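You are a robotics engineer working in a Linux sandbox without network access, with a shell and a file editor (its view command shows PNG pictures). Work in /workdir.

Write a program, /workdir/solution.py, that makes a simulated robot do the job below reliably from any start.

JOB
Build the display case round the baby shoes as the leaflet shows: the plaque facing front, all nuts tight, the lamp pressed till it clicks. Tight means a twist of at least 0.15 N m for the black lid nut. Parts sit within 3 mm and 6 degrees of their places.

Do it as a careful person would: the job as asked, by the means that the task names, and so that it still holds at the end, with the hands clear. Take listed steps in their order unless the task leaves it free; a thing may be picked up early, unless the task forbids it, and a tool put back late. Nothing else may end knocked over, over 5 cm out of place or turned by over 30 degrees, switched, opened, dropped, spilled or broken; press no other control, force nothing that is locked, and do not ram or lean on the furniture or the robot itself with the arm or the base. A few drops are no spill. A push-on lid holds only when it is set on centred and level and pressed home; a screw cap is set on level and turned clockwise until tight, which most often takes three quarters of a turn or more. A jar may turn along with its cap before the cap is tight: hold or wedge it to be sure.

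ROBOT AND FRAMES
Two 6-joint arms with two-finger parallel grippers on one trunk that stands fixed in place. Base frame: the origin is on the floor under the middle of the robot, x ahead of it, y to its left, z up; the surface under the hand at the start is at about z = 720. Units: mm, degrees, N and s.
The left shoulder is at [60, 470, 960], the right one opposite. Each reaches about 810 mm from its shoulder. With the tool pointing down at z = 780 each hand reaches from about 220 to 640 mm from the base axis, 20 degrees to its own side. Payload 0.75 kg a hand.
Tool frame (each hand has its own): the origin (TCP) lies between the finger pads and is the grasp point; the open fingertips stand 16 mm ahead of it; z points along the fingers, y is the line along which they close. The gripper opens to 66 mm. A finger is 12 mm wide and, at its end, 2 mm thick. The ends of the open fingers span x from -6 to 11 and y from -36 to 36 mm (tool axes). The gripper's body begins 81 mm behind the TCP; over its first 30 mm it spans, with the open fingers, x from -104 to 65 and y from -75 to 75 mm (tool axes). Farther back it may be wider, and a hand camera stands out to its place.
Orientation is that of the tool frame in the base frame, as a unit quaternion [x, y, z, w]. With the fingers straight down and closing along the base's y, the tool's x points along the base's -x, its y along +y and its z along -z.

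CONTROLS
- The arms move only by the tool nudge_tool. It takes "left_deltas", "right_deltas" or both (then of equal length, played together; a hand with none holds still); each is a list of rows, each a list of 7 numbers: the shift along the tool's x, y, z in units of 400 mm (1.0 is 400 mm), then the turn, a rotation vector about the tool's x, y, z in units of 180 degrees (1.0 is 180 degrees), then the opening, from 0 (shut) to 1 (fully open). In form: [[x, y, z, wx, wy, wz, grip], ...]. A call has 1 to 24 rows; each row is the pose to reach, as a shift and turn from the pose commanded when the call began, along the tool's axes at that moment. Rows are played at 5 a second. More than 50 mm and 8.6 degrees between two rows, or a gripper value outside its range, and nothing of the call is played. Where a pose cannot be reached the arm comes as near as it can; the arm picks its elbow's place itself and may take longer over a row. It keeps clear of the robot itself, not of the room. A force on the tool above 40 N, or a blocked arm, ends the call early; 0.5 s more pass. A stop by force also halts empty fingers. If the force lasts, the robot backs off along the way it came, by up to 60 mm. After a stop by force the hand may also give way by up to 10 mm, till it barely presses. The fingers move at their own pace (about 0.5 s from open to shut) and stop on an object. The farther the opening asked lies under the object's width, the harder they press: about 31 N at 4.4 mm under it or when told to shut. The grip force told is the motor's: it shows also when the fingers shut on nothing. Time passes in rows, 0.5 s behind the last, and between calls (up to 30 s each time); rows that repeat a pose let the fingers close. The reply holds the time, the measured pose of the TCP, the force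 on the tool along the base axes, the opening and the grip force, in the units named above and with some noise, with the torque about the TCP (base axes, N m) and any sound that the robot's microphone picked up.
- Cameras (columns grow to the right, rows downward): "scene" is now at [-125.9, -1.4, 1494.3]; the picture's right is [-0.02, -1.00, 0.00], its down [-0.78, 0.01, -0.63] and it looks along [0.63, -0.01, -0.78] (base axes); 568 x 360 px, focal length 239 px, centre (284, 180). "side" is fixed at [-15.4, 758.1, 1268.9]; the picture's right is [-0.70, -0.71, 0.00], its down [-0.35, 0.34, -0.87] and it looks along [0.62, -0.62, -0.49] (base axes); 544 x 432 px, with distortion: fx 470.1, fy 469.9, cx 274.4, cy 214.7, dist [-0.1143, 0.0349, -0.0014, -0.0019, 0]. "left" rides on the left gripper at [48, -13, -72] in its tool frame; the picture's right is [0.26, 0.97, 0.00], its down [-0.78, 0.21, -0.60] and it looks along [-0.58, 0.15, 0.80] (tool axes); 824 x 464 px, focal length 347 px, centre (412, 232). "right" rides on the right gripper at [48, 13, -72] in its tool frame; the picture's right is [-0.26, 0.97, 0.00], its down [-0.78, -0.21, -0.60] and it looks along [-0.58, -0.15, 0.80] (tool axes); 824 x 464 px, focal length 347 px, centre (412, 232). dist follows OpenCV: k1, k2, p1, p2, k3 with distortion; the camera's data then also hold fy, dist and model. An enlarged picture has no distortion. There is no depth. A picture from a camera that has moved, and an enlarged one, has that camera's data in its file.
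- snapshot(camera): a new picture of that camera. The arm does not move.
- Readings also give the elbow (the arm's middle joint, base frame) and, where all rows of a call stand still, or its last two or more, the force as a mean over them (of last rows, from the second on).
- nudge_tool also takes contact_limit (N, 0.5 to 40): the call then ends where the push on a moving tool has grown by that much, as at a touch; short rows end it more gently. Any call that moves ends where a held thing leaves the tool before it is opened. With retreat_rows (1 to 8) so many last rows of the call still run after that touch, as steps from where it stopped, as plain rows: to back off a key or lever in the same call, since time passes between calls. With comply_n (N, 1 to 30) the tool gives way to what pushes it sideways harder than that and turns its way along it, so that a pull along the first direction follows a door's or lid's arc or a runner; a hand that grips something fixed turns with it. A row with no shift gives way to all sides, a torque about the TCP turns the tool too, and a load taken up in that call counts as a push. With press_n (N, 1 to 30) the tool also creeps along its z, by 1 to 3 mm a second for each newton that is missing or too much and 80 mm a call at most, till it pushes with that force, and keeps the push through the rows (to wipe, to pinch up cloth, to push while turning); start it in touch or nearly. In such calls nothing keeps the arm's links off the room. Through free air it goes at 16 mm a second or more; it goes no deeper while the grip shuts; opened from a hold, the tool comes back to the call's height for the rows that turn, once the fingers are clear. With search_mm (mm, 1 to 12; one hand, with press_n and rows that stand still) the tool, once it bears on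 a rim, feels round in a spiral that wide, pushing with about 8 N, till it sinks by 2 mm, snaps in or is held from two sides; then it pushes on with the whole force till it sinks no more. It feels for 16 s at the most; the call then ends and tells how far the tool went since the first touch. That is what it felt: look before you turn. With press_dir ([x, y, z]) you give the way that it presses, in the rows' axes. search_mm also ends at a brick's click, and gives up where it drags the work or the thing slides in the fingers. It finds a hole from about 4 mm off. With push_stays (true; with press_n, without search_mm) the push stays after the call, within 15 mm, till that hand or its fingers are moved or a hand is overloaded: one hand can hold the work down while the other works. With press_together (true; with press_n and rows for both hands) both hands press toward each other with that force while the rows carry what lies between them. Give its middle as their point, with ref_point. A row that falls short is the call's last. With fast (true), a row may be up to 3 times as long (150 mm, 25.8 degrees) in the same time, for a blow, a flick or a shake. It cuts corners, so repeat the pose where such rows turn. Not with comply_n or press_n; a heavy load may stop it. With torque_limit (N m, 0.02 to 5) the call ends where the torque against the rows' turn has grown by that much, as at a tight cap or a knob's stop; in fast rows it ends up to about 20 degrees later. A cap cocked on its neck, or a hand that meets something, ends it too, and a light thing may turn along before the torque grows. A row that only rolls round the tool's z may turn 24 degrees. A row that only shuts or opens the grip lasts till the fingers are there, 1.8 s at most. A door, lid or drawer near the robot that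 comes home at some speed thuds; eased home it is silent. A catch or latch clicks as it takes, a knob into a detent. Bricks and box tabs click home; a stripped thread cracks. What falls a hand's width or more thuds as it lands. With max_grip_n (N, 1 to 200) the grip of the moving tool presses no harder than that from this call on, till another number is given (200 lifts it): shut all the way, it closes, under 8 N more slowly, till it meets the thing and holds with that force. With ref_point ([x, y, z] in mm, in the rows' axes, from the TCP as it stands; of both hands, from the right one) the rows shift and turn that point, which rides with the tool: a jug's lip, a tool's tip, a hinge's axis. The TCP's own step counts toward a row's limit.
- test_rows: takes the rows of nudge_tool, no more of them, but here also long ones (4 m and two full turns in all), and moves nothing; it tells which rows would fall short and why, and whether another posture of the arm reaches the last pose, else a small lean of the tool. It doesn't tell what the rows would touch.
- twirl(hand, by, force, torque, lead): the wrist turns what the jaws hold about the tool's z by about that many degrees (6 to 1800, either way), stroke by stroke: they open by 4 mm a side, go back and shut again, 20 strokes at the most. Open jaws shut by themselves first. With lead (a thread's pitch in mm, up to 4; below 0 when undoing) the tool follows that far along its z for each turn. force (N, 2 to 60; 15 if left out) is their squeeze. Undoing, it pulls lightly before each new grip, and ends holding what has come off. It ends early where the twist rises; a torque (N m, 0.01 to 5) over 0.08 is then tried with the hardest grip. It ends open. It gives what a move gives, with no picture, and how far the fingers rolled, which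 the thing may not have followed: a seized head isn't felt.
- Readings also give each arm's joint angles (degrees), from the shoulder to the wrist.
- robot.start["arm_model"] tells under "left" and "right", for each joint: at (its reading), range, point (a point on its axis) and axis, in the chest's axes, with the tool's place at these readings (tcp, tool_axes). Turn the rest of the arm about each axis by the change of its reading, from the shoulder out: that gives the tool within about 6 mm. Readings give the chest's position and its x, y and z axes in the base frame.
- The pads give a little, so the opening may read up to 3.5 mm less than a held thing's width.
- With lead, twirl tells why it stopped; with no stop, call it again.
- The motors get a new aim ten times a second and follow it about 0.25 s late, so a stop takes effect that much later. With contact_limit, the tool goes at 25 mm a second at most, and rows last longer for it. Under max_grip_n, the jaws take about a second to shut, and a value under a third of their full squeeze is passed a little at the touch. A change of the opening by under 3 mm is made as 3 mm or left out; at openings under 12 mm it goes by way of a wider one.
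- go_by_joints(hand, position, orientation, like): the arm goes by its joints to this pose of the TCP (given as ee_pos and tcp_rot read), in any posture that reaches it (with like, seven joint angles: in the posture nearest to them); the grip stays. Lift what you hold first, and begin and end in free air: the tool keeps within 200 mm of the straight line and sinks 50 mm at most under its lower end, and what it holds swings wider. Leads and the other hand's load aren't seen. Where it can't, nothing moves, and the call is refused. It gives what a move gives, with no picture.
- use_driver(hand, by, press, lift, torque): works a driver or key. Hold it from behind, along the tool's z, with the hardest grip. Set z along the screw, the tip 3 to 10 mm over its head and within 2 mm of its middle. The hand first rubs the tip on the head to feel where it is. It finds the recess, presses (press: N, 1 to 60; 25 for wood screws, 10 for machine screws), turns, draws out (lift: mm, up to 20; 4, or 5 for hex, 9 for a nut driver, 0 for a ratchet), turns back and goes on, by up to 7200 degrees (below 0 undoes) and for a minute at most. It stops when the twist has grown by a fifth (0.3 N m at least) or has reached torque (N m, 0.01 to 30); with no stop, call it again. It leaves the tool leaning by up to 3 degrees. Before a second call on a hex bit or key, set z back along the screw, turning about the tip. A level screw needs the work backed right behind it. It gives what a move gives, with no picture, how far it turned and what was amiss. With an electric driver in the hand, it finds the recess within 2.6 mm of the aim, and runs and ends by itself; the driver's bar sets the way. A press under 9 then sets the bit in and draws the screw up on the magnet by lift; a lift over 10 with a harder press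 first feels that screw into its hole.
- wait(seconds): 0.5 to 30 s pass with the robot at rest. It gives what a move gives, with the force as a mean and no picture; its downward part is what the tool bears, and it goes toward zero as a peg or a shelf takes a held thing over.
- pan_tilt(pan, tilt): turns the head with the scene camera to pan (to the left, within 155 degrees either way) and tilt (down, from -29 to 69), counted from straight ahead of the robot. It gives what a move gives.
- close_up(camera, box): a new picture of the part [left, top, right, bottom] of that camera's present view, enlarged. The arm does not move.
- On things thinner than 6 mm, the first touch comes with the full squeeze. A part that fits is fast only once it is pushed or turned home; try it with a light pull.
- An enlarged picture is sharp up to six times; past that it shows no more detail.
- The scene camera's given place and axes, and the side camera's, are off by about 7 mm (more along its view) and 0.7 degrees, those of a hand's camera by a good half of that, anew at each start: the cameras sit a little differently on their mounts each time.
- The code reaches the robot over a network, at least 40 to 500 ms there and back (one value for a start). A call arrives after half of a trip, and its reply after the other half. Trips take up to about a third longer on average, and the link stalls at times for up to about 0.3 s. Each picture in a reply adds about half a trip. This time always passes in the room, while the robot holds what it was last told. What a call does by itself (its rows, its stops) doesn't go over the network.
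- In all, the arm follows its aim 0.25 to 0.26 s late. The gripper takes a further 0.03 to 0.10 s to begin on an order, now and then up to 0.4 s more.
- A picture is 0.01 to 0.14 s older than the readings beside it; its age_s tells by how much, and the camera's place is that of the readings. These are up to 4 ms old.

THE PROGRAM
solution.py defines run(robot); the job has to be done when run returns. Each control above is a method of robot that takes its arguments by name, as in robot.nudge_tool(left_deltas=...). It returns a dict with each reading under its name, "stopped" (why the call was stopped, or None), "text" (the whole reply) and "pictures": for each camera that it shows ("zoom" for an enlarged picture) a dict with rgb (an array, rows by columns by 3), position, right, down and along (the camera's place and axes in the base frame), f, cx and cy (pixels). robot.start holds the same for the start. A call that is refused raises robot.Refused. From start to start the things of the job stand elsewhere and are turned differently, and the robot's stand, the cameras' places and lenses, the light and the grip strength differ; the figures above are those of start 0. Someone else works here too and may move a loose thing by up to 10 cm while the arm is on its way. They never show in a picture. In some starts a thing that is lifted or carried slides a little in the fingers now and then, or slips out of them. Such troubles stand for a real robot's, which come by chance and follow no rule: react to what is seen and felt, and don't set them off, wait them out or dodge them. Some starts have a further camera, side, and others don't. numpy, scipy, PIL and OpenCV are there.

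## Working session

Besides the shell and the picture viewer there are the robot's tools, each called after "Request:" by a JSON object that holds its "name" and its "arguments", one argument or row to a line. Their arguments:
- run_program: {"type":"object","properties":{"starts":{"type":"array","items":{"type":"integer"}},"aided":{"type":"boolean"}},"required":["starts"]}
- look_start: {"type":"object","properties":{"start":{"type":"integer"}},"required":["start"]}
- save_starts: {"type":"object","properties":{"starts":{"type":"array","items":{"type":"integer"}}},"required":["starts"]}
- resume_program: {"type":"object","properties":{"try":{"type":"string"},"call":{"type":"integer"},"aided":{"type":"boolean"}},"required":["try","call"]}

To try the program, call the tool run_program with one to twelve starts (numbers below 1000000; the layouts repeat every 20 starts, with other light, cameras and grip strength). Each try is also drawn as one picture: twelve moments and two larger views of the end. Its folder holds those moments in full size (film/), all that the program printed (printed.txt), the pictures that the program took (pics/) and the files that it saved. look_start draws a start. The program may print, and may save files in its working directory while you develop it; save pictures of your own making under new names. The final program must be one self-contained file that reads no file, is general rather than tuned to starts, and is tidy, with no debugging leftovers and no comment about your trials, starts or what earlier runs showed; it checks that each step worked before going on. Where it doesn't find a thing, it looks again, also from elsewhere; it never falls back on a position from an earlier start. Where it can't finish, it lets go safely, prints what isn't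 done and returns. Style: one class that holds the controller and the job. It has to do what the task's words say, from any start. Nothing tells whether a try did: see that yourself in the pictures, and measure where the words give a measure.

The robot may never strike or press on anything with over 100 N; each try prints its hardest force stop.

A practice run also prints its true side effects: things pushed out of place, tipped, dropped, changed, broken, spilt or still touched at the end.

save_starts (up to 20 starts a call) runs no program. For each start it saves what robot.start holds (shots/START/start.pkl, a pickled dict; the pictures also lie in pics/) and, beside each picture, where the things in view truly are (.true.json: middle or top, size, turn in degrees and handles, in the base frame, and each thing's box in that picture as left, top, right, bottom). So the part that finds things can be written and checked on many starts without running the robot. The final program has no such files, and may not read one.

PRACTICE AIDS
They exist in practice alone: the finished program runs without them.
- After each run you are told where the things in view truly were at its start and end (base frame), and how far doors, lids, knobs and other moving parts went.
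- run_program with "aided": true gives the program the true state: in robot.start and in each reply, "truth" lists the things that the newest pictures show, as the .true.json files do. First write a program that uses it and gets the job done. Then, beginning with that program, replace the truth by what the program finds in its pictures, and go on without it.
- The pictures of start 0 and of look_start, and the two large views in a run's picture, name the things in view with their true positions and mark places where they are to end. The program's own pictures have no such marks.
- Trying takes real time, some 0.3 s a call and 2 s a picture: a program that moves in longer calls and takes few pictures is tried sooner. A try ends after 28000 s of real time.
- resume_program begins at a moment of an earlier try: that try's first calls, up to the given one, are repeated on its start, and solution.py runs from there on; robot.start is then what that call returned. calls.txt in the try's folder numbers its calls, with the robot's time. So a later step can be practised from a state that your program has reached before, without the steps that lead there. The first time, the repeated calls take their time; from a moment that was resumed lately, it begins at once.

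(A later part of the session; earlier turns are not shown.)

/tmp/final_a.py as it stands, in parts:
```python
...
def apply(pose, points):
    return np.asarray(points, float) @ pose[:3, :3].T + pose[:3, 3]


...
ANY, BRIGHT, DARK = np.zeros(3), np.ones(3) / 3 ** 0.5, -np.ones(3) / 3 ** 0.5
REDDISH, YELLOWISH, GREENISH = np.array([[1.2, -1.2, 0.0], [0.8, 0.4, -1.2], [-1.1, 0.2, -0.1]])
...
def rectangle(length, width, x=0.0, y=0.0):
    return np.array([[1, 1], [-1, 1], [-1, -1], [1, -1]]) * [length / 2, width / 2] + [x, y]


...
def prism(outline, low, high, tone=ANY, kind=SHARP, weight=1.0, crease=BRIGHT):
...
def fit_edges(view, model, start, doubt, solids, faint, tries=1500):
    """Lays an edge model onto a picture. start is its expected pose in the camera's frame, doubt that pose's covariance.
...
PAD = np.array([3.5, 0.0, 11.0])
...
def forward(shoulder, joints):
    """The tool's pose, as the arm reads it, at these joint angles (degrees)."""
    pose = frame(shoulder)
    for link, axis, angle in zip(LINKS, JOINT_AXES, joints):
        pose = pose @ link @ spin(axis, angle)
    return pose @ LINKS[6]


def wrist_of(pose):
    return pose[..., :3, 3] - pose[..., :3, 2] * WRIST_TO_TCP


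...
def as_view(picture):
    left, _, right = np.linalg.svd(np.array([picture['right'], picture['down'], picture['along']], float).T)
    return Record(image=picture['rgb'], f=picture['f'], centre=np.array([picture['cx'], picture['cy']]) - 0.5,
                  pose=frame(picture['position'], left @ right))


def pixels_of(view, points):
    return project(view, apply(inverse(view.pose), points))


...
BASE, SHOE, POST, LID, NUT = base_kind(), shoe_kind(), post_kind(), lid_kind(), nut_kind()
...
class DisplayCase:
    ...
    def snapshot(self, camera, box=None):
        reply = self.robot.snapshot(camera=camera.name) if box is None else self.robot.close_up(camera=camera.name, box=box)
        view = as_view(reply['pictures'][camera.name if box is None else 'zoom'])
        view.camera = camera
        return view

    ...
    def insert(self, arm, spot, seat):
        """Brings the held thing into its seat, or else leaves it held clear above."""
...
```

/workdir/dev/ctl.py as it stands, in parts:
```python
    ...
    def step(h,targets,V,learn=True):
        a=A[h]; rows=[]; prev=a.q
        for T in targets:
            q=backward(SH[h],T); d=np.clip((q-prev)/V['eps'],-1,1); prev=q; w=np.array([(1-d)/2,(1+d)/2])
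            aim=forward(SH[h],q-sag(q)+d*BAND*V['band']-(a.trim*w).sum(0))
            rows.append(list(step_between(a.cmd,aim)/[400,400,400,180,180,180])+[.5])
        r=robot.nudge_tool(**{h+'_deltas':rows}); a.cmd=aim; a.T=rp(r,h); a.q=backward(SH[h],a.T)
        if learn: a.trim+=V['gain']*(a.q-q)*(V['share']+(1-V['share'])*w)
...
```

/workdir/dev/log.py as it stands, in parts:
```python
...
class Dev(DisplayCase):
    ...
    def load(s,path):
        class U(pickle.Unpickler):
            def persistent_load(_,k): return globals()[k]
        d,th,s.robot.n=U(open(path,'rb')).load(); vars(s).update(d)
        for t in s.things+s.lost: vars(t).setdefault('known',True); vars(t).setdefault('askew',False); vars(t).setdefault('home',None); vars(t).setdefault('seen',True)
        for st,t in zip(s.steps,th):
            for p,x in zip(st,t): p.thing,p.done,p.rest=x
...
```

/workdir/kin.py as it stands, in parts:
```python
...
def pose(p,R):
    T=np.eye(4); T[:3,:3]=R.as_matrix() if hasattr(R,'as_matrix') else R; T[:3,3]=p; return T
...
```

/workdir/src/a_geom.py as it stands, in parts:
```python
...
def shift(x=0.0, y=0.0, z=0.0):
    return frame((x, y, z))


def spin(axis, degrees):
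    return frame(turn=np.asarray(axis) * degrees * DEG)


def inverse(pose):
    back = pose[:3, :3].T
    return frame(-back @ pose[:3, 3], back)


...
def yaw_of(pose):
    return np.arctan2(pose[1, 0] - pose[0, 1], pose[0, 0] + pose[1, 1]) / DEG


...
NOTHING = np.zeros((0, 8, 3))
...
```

View /tmp/b.jpg

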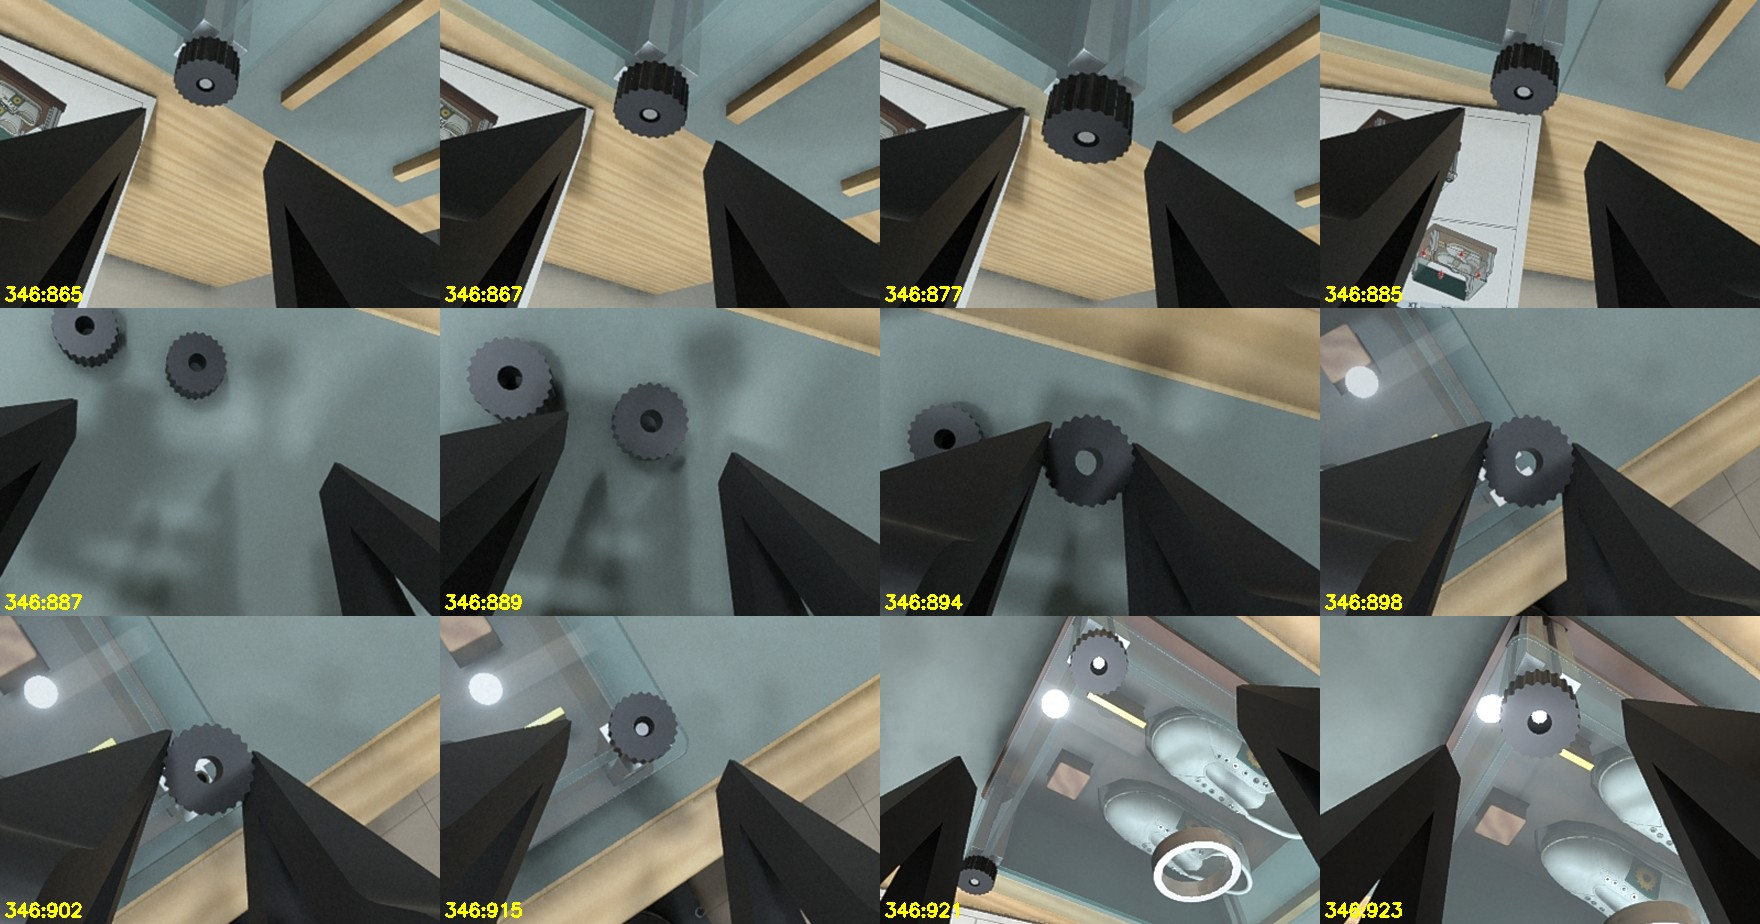

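```bash
cd /workdir && cat > /tmp/t15.py <<'EOF'
import glob,re,numpy as np,sys,collections
np.set_printoptions(precision=1,suppress=True,linewidth=200)
D=collections.defaultdict(list)
for d in sorted(sum([glob.glob(f'runs/{r}_start*') for r in sys.argv[1:]],[])):
    for l in open(d+'/log.txt'):
        if ' PLAN ' in l: name=l.split('PLAN ')[1].split(' [')[0]
        if ' released ' in l: D[name].append((d[5:8]+':'+d[-3:],l.split()[0],np.array(l.split('released [')[1].strip(' ]\n').split(),float)))
for k,v in D.items():
    a=np.array([x[2] for x in v]); print(k,len(a),'median',np.median(a,0),'p10',np.percentile(a,10,0),'p90',np.percentile(a,90,0))
    if k in('shoe','cube','plaque'):
        for x in v:
            if np.linalg.norm(x[2][:3])>2.4: print('    ',*x)
EOF
python3 /tmp/t15.py 021 022 023 024
```

```text
shoe 93 median [ 0.3  0.3  0.  -0.4 -0.2 -0.1] p10 [-0.6 -1.  -0.2 -0.7 -0.7 -0.3] p90 [ 1.3  0.9  0.3 -0.2  0.6  0.3]
     023:304 [77 [ 0.2  2.4  1.3  2.1 -0.4 -0.4]
     023:314 [76 [1.6 2.  1.6 1.8 0.8 0.5]
plaque 41 median [ 0.2  0.2 -0.2  0.2  0.  -0.2] p10 [-0.5 -0.5 -1.1 -0.2 -1.1 -0.5] p90 [0.7 0.6 0.2 0.7 0.4 0.2]
     022:280 [137 [-2.5  0.5  0.6  0.8 -2.9 -0.3]
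     023:304 [472 [ 0.2 -0.7  6.   0.3  0.1 -0.2]
     024:320 [140 [-2.5  0.8  0.   0.8 -3.7 -0.4]
     024:332 [121 [-2.6  0.3  0.3  0.2 -3.2 -0.1]
cube 44 median [ 0.2  0.3 -0.2  0.2 -0.2 -0.1] p10 [-0.3 -0.6 -1.  -0.2 -0.7 -0.6] p90 [0.8 0.7 0.2 0.7 0.3 0.2]
post 172 median [ 0.1 -0.1 -0.7 -0.1  0.2  0. ] p10 [-0.3 -0.6 -1.5 -0.2 -0.2 -0.3] p90 [0.7 0.5 0.  0.1 0.4 0.4]
green panel 36 median [ 0.   0.5  0.3  0.1 -0.3 -0.1] p10 [-0.8 -0.6 -0.5 -0.1 -0.5 -0.2] p90 [ 0.8  1.6  0.7  0.2 -0.1  0.2]
short pane 64 median [-0.1 -0.1 -0.4  0.   0.  -0.1] p10 [-0.8 -0.8 -1.7 -0.6 -0.3 -0.2] p90 [0.7 0.6 0.9 0.3 0.1 0.1]
long pane 31 median [-0.2  0.7 -0.3  0.8  0.   0.3] p10 [-0.7 -0.6 -1.1  0.  -0.3  0. ] p90 [0.5 1.4 0.6 1.4 0.2 0.8]
lid 30 median [ 0.1 -0.2  0.1  0.1  0.1  0.1] p10 [-0.6 -0.7 -0.2 -0.1 -0.1 -0.1] p90 [0.6 0.7 0.7 0.2 0.3 0.2]
nut 120 median [-0.1  0.1  3.9  0.1  0.1  0. ] p10 [-0.6 -0.4  3.2 -0.3 -0.3 -0.3] p90 [0.5 0.5 4.6 0.4 0.5 0.2]
lamp 29 median [-0.1 -0.3  3.8 -0.5 -0.3  0. ] p10 [-0.7 -0.9  3.4 -1.4 -1.  -0.3] p90 [0.5 0.5 4.5 0.6 0.2 0.2]
```

```bash
cd /workdir && grep -nE "PLAN|hop|lower|seated|released|see .* plaque" runs/024_start320/log.txt | sed -n '/PLAN plaque/,/PLAN cube/p' | cut -c1-200; ls runs/027_start343/pics | grep png | sort -n | awk -F_ '$1>95 && $1<190' | tr '\n' ' '; cat > solution.py <<'EOF'
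def run(robot):
    r=robot.snapshot(camera='scene')
    for t in r['truth'] if isinstance(r['truth'],list) else r['truth']['things']:
        if any(k in t['name'] for k in ('plaque','shoe','cube','base')): print({k:v for k,v in t.items() if k!='box'})
EOF
```

```text
100:[114 t174] PLAN plaque [-36. -71.  -8.] right tilt -25.0 hold [10.   0.  23.3] cost 2.99  
101:[117 t183]      see right plaque ok m0.81 n69 [-0.7  1.2 -0.3 -0.2  0.4  0.4] sd [0.3 0.1 0.9 0.2 0.5 0.2]
102:[119 t185]      see right plaque ok m0.85 n64 [ 0.2  0.4  0.4  0.3 -0.1  0.3] sd [0.3 0.1 0.5 0.1 0.5 0.2]
104:[124 t191]      see right plaque ok m0.90 n40 [-0.6 -0.1 -2.5  0.6 -1.4 -0. ] sd [0.5 0.1 1.  0.2 1.  0.3]
106:[126 t194]      see scene plaque ok m0.96 n43 [ 0.5  2.4  0.3 -0.2  1.  -0.3] sd [0.3 3.1 3.7 0.4 0.6 0.6]
108:[127 t194]      see right plaque ok m0.94 n42 [-0.1 -0.2 -1.  -0.2 -0.2  0.5] sd [0.3 0.1 0.8 0.2 0.6 0.2]
110:[129 t197]      see scene plaque ok m0.95 n46 [-0.2  2.7 -3.1  0.   0.2 -0.1] sd [0.2 2.9 3.5 0.4 0.5 0.5]
112:[130 t197]      see right plaque ok m0.94 n42 [-0.1 -0.1 -1.  -0.1 -0.3  0.3] sd [0.2 0.1 0.7 0.2 0.5 0.2]
113:[133 t201]   hop 0 aim [0. 0.] landed [-0.2 -0.3 -1.1] F [-6.0, -5.0, 1.3] grip [ 0.7  0.  -1.3 -0.2 -0.4 -0.1]
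114:[134 t202]   lower -2.5 [ 0.7  0.9  0.2  0.  -0.2 -0.1] F [-3.8, -5.0, 5.3]
115:[134 t202] seated [ 0.7  0.9  0.2  0.  -0.2 -0.1]
117:[139 t207]      see scene plaque NO m0.31 n45 [ 0.6 -2.3  3.3 -0.2 -0.3  0.6] sd [0.4 3.1 3.8 1.  0.7 0.9]
119:[140 t207]      see right plaque ok m0.92 n52 [-0.4 -2.3 -1.3  4.6  1.1 -0.4] sd [0.3 0.4 0.5 0.7 0.6 0.3]
120:[140 t207] released [-2.5  0.8  0.   0.8 -3.7 -0.4]
121:[140 t207] PLAN cube [ 28. -71.  -8.] right tilt -15.0 hold [ 0.   0.  18.5] cost 8.48  relay
100_zoom.png 101_right.png 105_right.png 107_right.png 113_right.png 115_zoom.png 116_right.png 118_zoom.png 119_right.png 130_zoom.png 131_right.png 134_right.png 137_right.png 142_right.png 145_zoom.png 146_right.png 148_zoom.png 149_right.png 159_zoom.png 160_right.png 163_right.png 166_right.png 171_right.png 175_zoom.png 176_right.png 178_zoom.png 179_right.png 
```

Request:
{"name": "resume_program", "arguments": {
  "try": "024_start320",
  "call": 150,
  "aided": true
}}

```text
start 320: the program ran to its end; ended at 226 s after 1 calls; force stops 0; side effects: case cedar is still touched; picture: runs/028_start320/film.png
truly, at the start (base frame, mm): baby shoe middle [503.0, -135.0, 754.0], turned -90.0 degrees; baby shoe middle [425.0, -135.0, 754.0], turned -90.0 degrees; cedar cube middle [548.0, -289.0, 742.0], turned 58.0 degrees; brass plaque middle [498.0, -265.0, 746.0], turned -90.0 degrees; grooved corner post middle [645.0, 190.0, 771.0], turned -90.0 degrees; grooved corner post middle [645.0, 130.0, 771.0], turned -90.0 degrees; grooved corner post middle [645.0, 70.0, 771.0], turned -90.0 degrees; grooved corner post middle [645.0, 10.0, 771.0], turned -90.0 degrees; green back panel middle [668.0, -170.0, 768.0], turned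 -90.0 degrees; long clear pane middle [633.0, -170.0, 768.0], turned -90.0 degrees; short clear pane middle [598.0, -170.0, 768.0], turned -90.0 degrees; short clear pane middle [563.0, -170.0, 768.0], turned -90.0 degrees; clear case lid middle [578.0, 380.0, 751.0], turned -90.0 degrees; black lid nut middle [428.0, 492.0, 736.0], turned -90.0 degrees; black lid nut middle [428.0, 439.0, 736.0], turned -90.0 degrees; black lid nut middle [428.0, 386.0, 736.0], turned -90.0 degrees
truly, at the end (base frame, mm): baby shoe middle [464.0, 122.0, 772.0], turned -93.0 degrees; baby shoe middle [528.0, 118.0, 772.0], turned -93.0 degrees; cedar cube middle [523.0, -145.0, 855.0], turned -174.0 degrees; brass plaque middle [452.0, 26.0, 761.0], turned -93.0 degrees; grooved corner post middle [645.0, 190.0, 771.0], turned -90.0 degrees; grooved corner post middle [645.0, 130.0, 771.0], turned -90.0 degrees; grooved corner post middle [645.0, 70.0, 771.0], turned -90.0 degrees; grooved corner post middle [645.0, 10.0, 771.0], turned -90.0 degrees; green back panel middle [668.0, -170.0, 768.0], turned -90.0 degrees; long clear pane middle [633.0, -170.0, 768.0], turned -90.0 degrees; short clear pane middle [598.0, -170.0, 768.0], turned -90.0 degrees; short clear pane middle [563.0, -170.0, 768.0], turned -90.0 degrees; clear case lid middle [578.0, 380.0, 751.0], turned -90.0 degrees; black lid nut middle [428.0, 492.0, 736.0], turned -90.0 degrees; black lid nut middle [428.0, 439.0, 736.0], turned -90.0 degrees; black lid nut middle [428.0, 386.0, 736.0], turned -90.0 degrees
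{'name': 'baby shoe', 'centre': [464.0, 122.0, 772.0], 'size': [131.0, 47.0, 47.0], 'yaw': -93.0, 'tilt': 0, 'foot_top_z': [748.0, 796.0]}
{'name': 'baby shoe', 'centre': [528.0, 118.0, 772.0], 'size': [131.0, 47.0, 47.0], 'yaw': -93.0, 'tilt': 0, 'foot_top_z': [748.0, 796.0]}
{'name': 'cedar cube', 'centre': [523.0, -145.0, 855.0], 'size': [24.0, 24.0, 24.0], 'yaw': -174.0, 'tilt': 19, 'foot_top_z': [840.0, 871.0]}
{'name': 'brass plaque', 'centre': [452.0, 26.0, 761.0], 'size': [40.0, 4.0, 32.0], 'yaw': -93.0, 'tilt': 7, 'foot_top_z': [744.0, 777.0]}
```

```bash
cd /workdir && cp /tmp/final_a.py solution.py; sed -n '104,121p' runs/024_start320/log.txt | grep -E "base|released" | cut -c1-160; cat > /tmp/t16.py <<'EOF'
import pickle,glob,re,numpy as np,sys
sys.path.insert(0,'/workdir'); from solution import *
np.set_printoptions(precision=2,suppress=True,linewidth=220)
d,a,b=sys.argv[1],int(sys.argv[2]),int(sys.argv[3])
for m in pickle.load(open(f'runs/{d}/moves.pkl','rb')):
    if a<=m['n']<=b:
        sh=np.array([60,470*(1 if m['arm']=='left' else -1),960.])
        print(m['n'],m['k'],'L' if m['learn'] else ' ','from',np.round(apply(forward(sh,m['q0']),PAD),1),'to',np.round(apply(forward(sh,m['got']),PAD),1),'miss',np.round(m['miss'],1),'dq',np.sign(np.round((m['want']-m['prev'])/.08)).astype(int),'got-want',m['got']-m['want'],'trim',m['trim'][:,0],'st %.0f'%np.linalg.norm(wrist_of(forward(sh,m['got']))-sh))
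EOF
python3 /tmp/t16.py 024_start320 125 140; grep -nE "PLAN plaque|PLAN cube" runs/024_start332/log.txt;  python3 /tmp/t16.py 024_start332 106 121; python3 dev/sheet.py /tmp/b.jpg runs/024_start320 129 130 139 140 -c 2 -s 1
```

```text
[126 t194]      see scene base ok m0.82 n193 [ 0.7  0.1 -0.8 -0.   0.   0. ] sd [0.3 0.1 0.4 0.  0.1 0. ]
[127 t194]      see right base ok m0.87 n110 [ 0.8 -0.4  0.6 -0.  -0.1 -0.1] sd [0.1 0.1 0.2 0.1 0.1 0.1]
[129 t197]      see scene base ok m0.83 n183 [ 0.6  0.1 -0.7 -0.   0.   0. ] sd [0.3 0.1 0.4 0.1 0.1 0. ]
[130 t197]      see right base ok m0.84 n108 [ 0.  -0.2  0.3  0.1  0.  -0. ] sd [0.1 0.1 0.2 0.1 0.1 0.1]
[139 t207]      see scene base ok m0.81 n194 [-1.  -2.7 -0.8 -0.   0.  -1.4] sd [0.3 0.1 0.4 0.1 0.1 0. ]
[140 t207]      see right base ok m0.88 n85 [ 0.1 -0.1 -0.4 -0.1  0.1 -0.1] sd [0.1 0.1 0.2 0.2 0.1 0.1]
[140 t207] released [-2.5  0.8  0.   0.8 -3.7 -0.4]
125 11 L from [ 494.7 -273.7  781.2] to [461.6  22.2 810.7] miss [0.2 1.8 7.4] dq [0 0 0 0 0 0] got-want [ 0.17 -0.42 -0.64 -0.47  0.72  0.2 ] trim [-0.03 -0.02] st 566
128 5 L from [461.6  22.2 810.7] to [460.2  18.9 777.6] miss [-0.3 -2.2 -3.7] dq [ 0  1  0  0 -1  0] got-want [-0.23  0.33  0.02  0.34  0.32 -0.56] trim [0.05 0.07] st 565
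131 1 L from [460.2  18.9 777.6] to [462.1  20.2 777. ] miss [ 1.6 -1.   1. ] dq [ 1  1  1 -1 -1  1] got-want [-0.18 -0.02 -0.15  0.01  0.17  0.09] trim [-0.04 -0.05] st 565
132 1 L from [462.1  20.2 777. ] to [460.2  21.4 773.8] miss [-0.2  0.2  0.3] dq [ 1  1  1  1 -1 -1] got-want [-0.01 -0.13  0.25  0.22 -0.24 -0.12] trim [-0.1  -0.16] st 564
133 4   from [460.2  21.4 773.8] to [460.2  20.9 765.9] miss [-0.2 -0.3 -1.1] dq [ 0  1  0  0 -1  0] got-want [ 0.    0.05  0.11 -0.   -0.11  0.2 ] trim [-0.1  -0.17] st 565
134 2   from [460.2  20.9 765.9] to [461.   22.1 763.7] miss [0.6 0.9 2.7] dq [ 0  1  0  1 -1 -1] got-want [ 0.07 -0.14 -0.25 -0.25  0.16  0.38] trim [-0.1  -0.17] st 565
137 4   from [463.2  22.9 766.3] to [463.1   6.9 795.9] miss [-0.   0.4 -4.4] dq [-1 -1  1  0  1 -1] got-want [ 0.05  0.42  0.08  0.1  -0.54  0.06] trim [-0.1  -0.17] st 555
89:[96 t171] PLAN plaque [-36. -71.  -8.] right tilt -15.0 hold [-10.    0.   22.5] cost 2.8  
110:[121 t205] PLAN cube [ 28. -71.  -8.] right tilt -25.0 hold [ 0.   0.  19.3] cost 3.15  
106 11 L from [ 452.3 -254.5  790. ] to [407.2  49.8 817.3] miss [-2.8  1.4  5.1] dq [0 0 0 0 0 0] got-want [ 0.17 -0.85  0.76  0.43 -0.32 -0.79] trim [-0.03 -0.04] st 566
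109 5 L from [407.2  49.8 817.3] to [409.7  49.7 788.8] miss [-0.2  1.6 -1.9] dq [ 0  1  0  0 -1  0] got-want [ 0.04  0.58 -0.76  0.21  0.29  0.04] trim [0.06 0.05] st 566
112 1 L from [409.7  49.7 788.8] to [410.7  47.9 783.1] miss [ 0.7 -0.4 -2. ] dq [-1  1  1 -1 -1 -1] got-want [-0.05  0.37 -0.37 -0.12  0.2   0.04] trim [0.07 0.06] st 566
113 1 L from [410.7  47.9 783.1] to [410.6  48.6 782.9] miss [0.6 0.2 0.3] dq [ 1 -1  1  1 -1 -1] got-want [-0.06  0.06 -0.15  0.11  0.03  0.07] trim [0.04 0.05] st 565
114 4   from [410.6  48.6 782.9] to [410.   47.9 777. ] miss [-0.1 -0.4  0.8] dq [ 0  1  0  0 -1  0] got-want [ 0.02 -0.38  0.62 -0.08 -0.48 -0.2 ] trim [0.02 0.01] st 564
115 3   from [410.   47.9 777. ] to [410.5  48.5 773.3] miss [0.4 0.2 3.1] dq [ 0  1 -1  0  0  0] got-want [-0.01 -0.35  0.09 -0.03  0.09  0.15] trim [0.02 0.01] st 565
118 4   from [411.3  47.4 773.3] to [408.7  36.2 802.5] miss [-2.1 -2.  -6. ] dq [-1 -1  1  0  1  0] got-want [-0.01  0.26  0.64  0.25 -0.3  -0.25] trim [0.02 0.01] st 558
```

View /tmp/b.jpg

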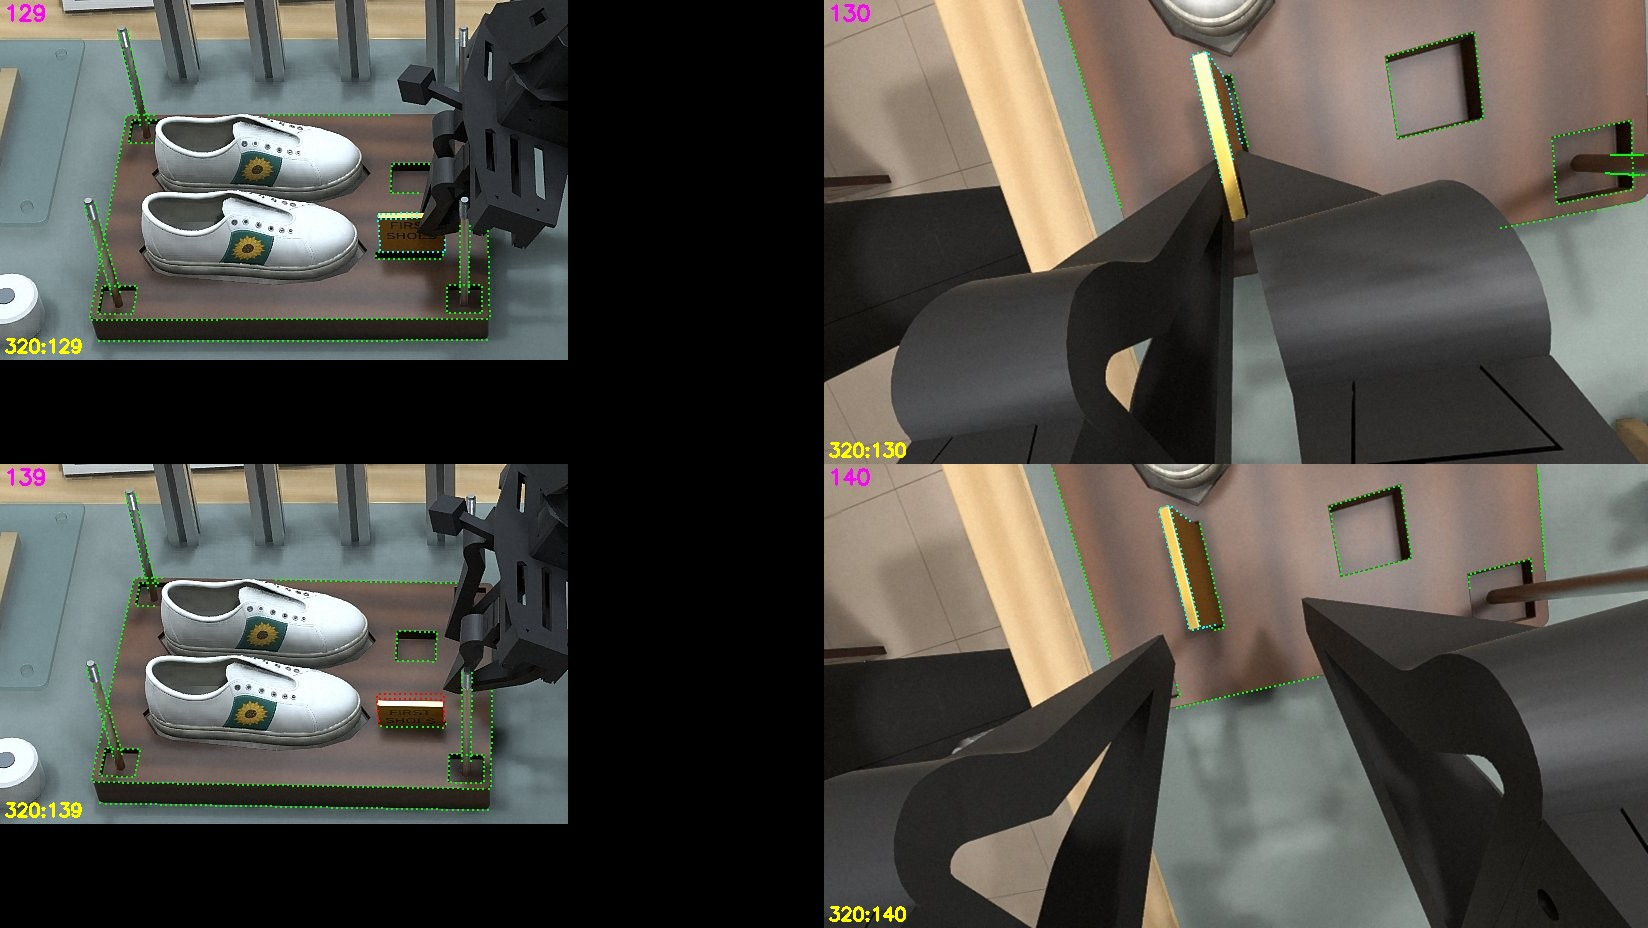

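```bash
cd /workdir && cat > dev/lean.py <<'EOF'
"""python3 dev/lean.py run...: base pose and plaque lean in each head close-up"""
import sys,glob,json,os,cv2,numpy as np
sys.path.insert(0,'/tmp'); from final_a import *
np.set_printoptions(precision=1,suppress=True,linewidth=200)
SH={0:(0,0),1:(-150,-200),2:(-100,0),3:(-50,-100),4:(-100,-50),5:(-100,-100),6:(-50,-150),7:(-150,-50),8:(-50,-100),9:(-150,-100),10:(-100,-50),11:(-100,-100),12:(-50,0),13:(-100,-150),14:(-100,-200),15:(-100,-100),16:(-100,-200),17:(-150,-100),18:(-50,-50),19:(-50,-50)}
body=np.vstack(BASE.body); top=prism(rectangle(40,4),0,32,YELLOWISH)[:4]; top[:,15:18]=BRIGHT; top[:,12:15]=BRIGHT
for d in sorted(sum([glob.glob(f'runs/{r}*') for r in sys.argv[1:]],[])):
    dx,dy=SH[int(d.split('start')[1])%20]; base=shift(500+dx,100+dy,752); sd=np.array([9,9,9,.8,.8,1.5]); out=[]
    for f in sorted(glob.glob(d+'/pics/*_zoom.png'),key=lambda f:int(os.path.basename(f).split('_')[0])):
        j=json.load(open(f[:-3]+'json'))
        if j['position'][2]<1400 or j['f']<700: continue
        j['rgb']=cv2.imread(f)[...,::-1].copy(); v=as_view(j); to=inverse(v.pose); p=pixels_of(v,base[:3,3])
        if abs(p[0]-284)>130 or abs(p[1]-180)>130: continue
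        fit=fit_edges(v,body,to@base,np.diag(sd**2),NOTHING,4.0)
        if fit.match<0.4:
            fit=fit_edges(v,body,to@base,np.diag(np.array([6,6,1,.2,.2,3])**2),NOTHING,4.0)
            if fit.match<0.45: continue
        base=v.pose@fit.pose; sd=np.array([2.5,2.5,.3,.05,.05,1.2])
        pf=fit_edges(v,top,fit.pose@shift(-36,-71,-8)@spin(Z,-90),np.diag(np.array([.7,2.5,.1,.05,.1,.5])**2),NOTHING,6.0)
        if pf.match>0.55: out.append((int(os.path.basename(f).split('_')[0]),pf.step[1],yaw_of(base)))
    print(d[5:],' '.join(f'{n}:{s:.1f}' for n,s,_ in out[:4]),'...',' '.join(f'{np.median([o[1] for o in part]):.1f}' for part in np.array_split(np.array(out),10) if len(part)) if out else '','yaw %.1f'%yaw_of(base),flush=True)
EOF
time python3 dev/lean.py 027 024
```

```text
024_start320 163:-4.2 178:-3.8 181:-3.7 190:-3.9 ... -4.0 -4.1 -4.1 -4.1 -4.1 -4.1 -4.0 0.0 0.1 0.1 yaw -3.9
024_start321 148:0.1 161:0.1 164:0.1 175:0.1 ... 0.1 0.1 0.2 0.2 0.2 0.1 0.1 0.2 0.3 0.1 yaw 0.8
024_start323 153:-0.1 156:-0.2 167:-0.1 184:0.0 ... -0.0 0.1 0.0 -0.0 0.1 -0.0 -0.0 -0.1 0.1 0.0 yaw 0.4
024_start324 142:-0.6 145:-0.6 159:-0.6 174:-0.6 ... -0.6 -0.6 -0.5 -0.4 -0.5 -0.4 -0.5 -0.1 -0.0 0.0 yaw -1.3
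024_start326 138:0.2 153:-0.0 156:-0.1 167:0.0 ... 0.0 0.0 0.1 -0.1 -0.0 -0.1 -0.0 0.1 0.1 -0.1 yaw -0.0
024_start327 143:-0.8 146:-0.7 157:-0.6 172:-0.8 ... -0.7 -0.7 -0.7 -0.8 -0.8 -0.9 -0.7 -0.6 -0.4 -0.4 yaw -0.6
024_start328 126:-0.4 141:-0.3 144:-0.3 158:-0.3 ... -0.4 -0.3 -0.4 -0.4 -0.4 -0.3 -0.3 -0.4 -0.3 -0.3 yaw -0.4
024_start329 161:0.0 168:0.1 175:-0.2 191:-0.3 ... -0.0 0.1 0.0 -0.0 -0.1 -0.2 -0.1 0.0 0.1 0.1 yaw 0.0
024_start332 144:-4.3 189:-4.1 192:-4.1 205:-4.1 ... -4.1 -4.1 -4.1 -4.1 -4.1 -4.1 -4.0 -3.9 -4.0 -3.9 yaw -5.3
024_start334 123:-0.5 137:-0.7 140:-0.7 151:-0.7 ... -0.6 -0.6 -0.5 -0.6 -0.6 -0.7 -0.7 -0.3 -0.1 -0.4 yaw -2.7
024_start336 126:-0.5 142:-0.4 146:-0.4 157:-0.4 ... -0.4 -0.4 -0.4 -0.4 -0.5 -0.5 -0.4 -0.0 -0.1 -0.1 yaw -0.6
024_start337 163:-0.3 179:-0.4 182:-0.4 193:-0.4 ... -0.4 -0.4 -0.4 -0.4 -0.4 -0.4 -0.3 -0.3 -0.1 -0.2 yaw -0.5
027_start340 202:6.6 220:6.9 250:5.6 258:-0.0 ... -0.0 0.1 -0.0 -0.2 -0.1 -0.0 -0.0 0.0 0.1 0.1 yaw -1.9
027_start341 184:0.0 187:0.1 197:0.1 211:0.2 ... 0.1 0.1 0.1 0.1 0.1 0.1 0.2 0.2 0.2 0.2 yaw -0.6
027_start342 203:-0.3 206:-0.3 219:-0.3 230:-0.3 ... -0.3 -0.2 -0.4 -0.5 -0.3 -0.3 -0.3 -0.2 -0.2 -0.2 yaw -0.1
027_start343 145:-0.1 148:-0.1 159:-0.0 175:0.2 ... 0.0 0.1 0.1 0.1 0.2 0.1 0.1 -4.3 -4.3 -4.2 yaw -1.0
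027_start344 146:-0.3 149:-0.3 160:-0.3 175:-0.3 ... -0.3 -0.3 -0.3 -0.3 -0.4 -0.2 -0.2 -0.2 -0.0 -0.0 yaw 0.2
027_start345 143:-0.2 151:-0.2 156:-0.1 157:-0.2 ... -0.3 -0.2 -0.3 -0.3 -0.2 -0.2 -0.2 -0.2 -0.0 -0.1 yaw -1.5
027_start346 125:-0.2 139:-0.4 142:-0.3 153:-0.3 ... -0.3 -0.2 -0.1 -0.2 -0.3 -0.1 -0.1 0.0 0.2 0.2 yaw -1.2
027_start347 178:-0.5 181:-0.5 196:-0.5 204:-0.4 ... -0.4 -0.4 -0.4 -0.4 -0.4 -0.5 -0.2 -0.3 -0.1 -0.1 yaw 0.2
027_start348 130:0.2 145:0.3 148:0.3 159:0.3 ... 0.3 0.3 0.2 0.2 0.1 0.1 0.2 -0.1 -0.1 0.0 yaw -0.2
027_start349 157:-0.7 171:-0.7 174:-0.7 185:-0.8 ... -0.8 -0.7 -0.7 -0.8 -0.8 -0.8 -0.6 -0.6 -0.4 -0.3 yaw -0.3
027_start350 149:-0.6 152:-0.6 163:-0.6 178:-0.4 ... -0.6 -0.6 -0.6 -0.6 -0.6 -0.5 -0.4 -0.3 -0.1 -0.1 yaw -0.9
027_start351 153:-0.7 158:-0.4 159:-0.5 174:-0.6 ... -0.6 -0.6 -0.7 -0.6 -0.5 -0.5 -0.5 -0.2 0.1 0.0 yaw -0.6
real	1m31.423s
user	2m55.207s
sys	0m1.659s
```

```bash
cd /workdir && wc -l src/*.py && ls dev runs | head -100
```

```text
   140 src/a_geom.py
   210 src/b_edges.py
    77 src/c_arm.py
   113 src/d_views.py
   197 src/e_parts.py
   385 src/f_filter.py
   171 src/g_motion.py
   220 src/h_plan.py
   493 src/i_skills.py
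  2006 total
dev:
ck.py
ctl.py
end027.txt
ends.py
fake.py
hops.py
lean.py
log.py
mv.py
ovs.py
ovw.py
r1.py
r2.py
r3.py
replay.py
sheet.py
showfit.py
stiff.py
strip.py
strokes.py
sub.py
test_fall.py
test_letter.py
test_plan.py
test_survey.py
test_survey2.py
thr.py
tol.py

runs:
001_start0
003_start0
004_start17
005_start11
005_start15
005_start17
005_start6
006_start17
007_start17
008_start11
008_start17
009_start17
010_start100
010_start101
010_start102
010_start103
010_start107
010_start109
010_start110
010_start112
010_start113
010_start114
010_start116
010_start119
011_start125
011_start133
011_start137
011_start138
012_start0
013_start0
014_start145
014_start150
014_start154
014_start158
015_start165
015_start170
015_start174
015_start178
016_start0
017_start201
017_start203
017_start205
017_start207
017_start212
017_start213
017_start218
017_start220
018_start218
019_start220
020_start221
020_start225
020_start227
020_start229
020_start237
020_start238
020_start240
020_start243
021_start261
021_start262
021_start263
021_start264
021_start266
021_start267
021_start269
021_start272
021_start274
021_start277
021_start278
021_start279
```

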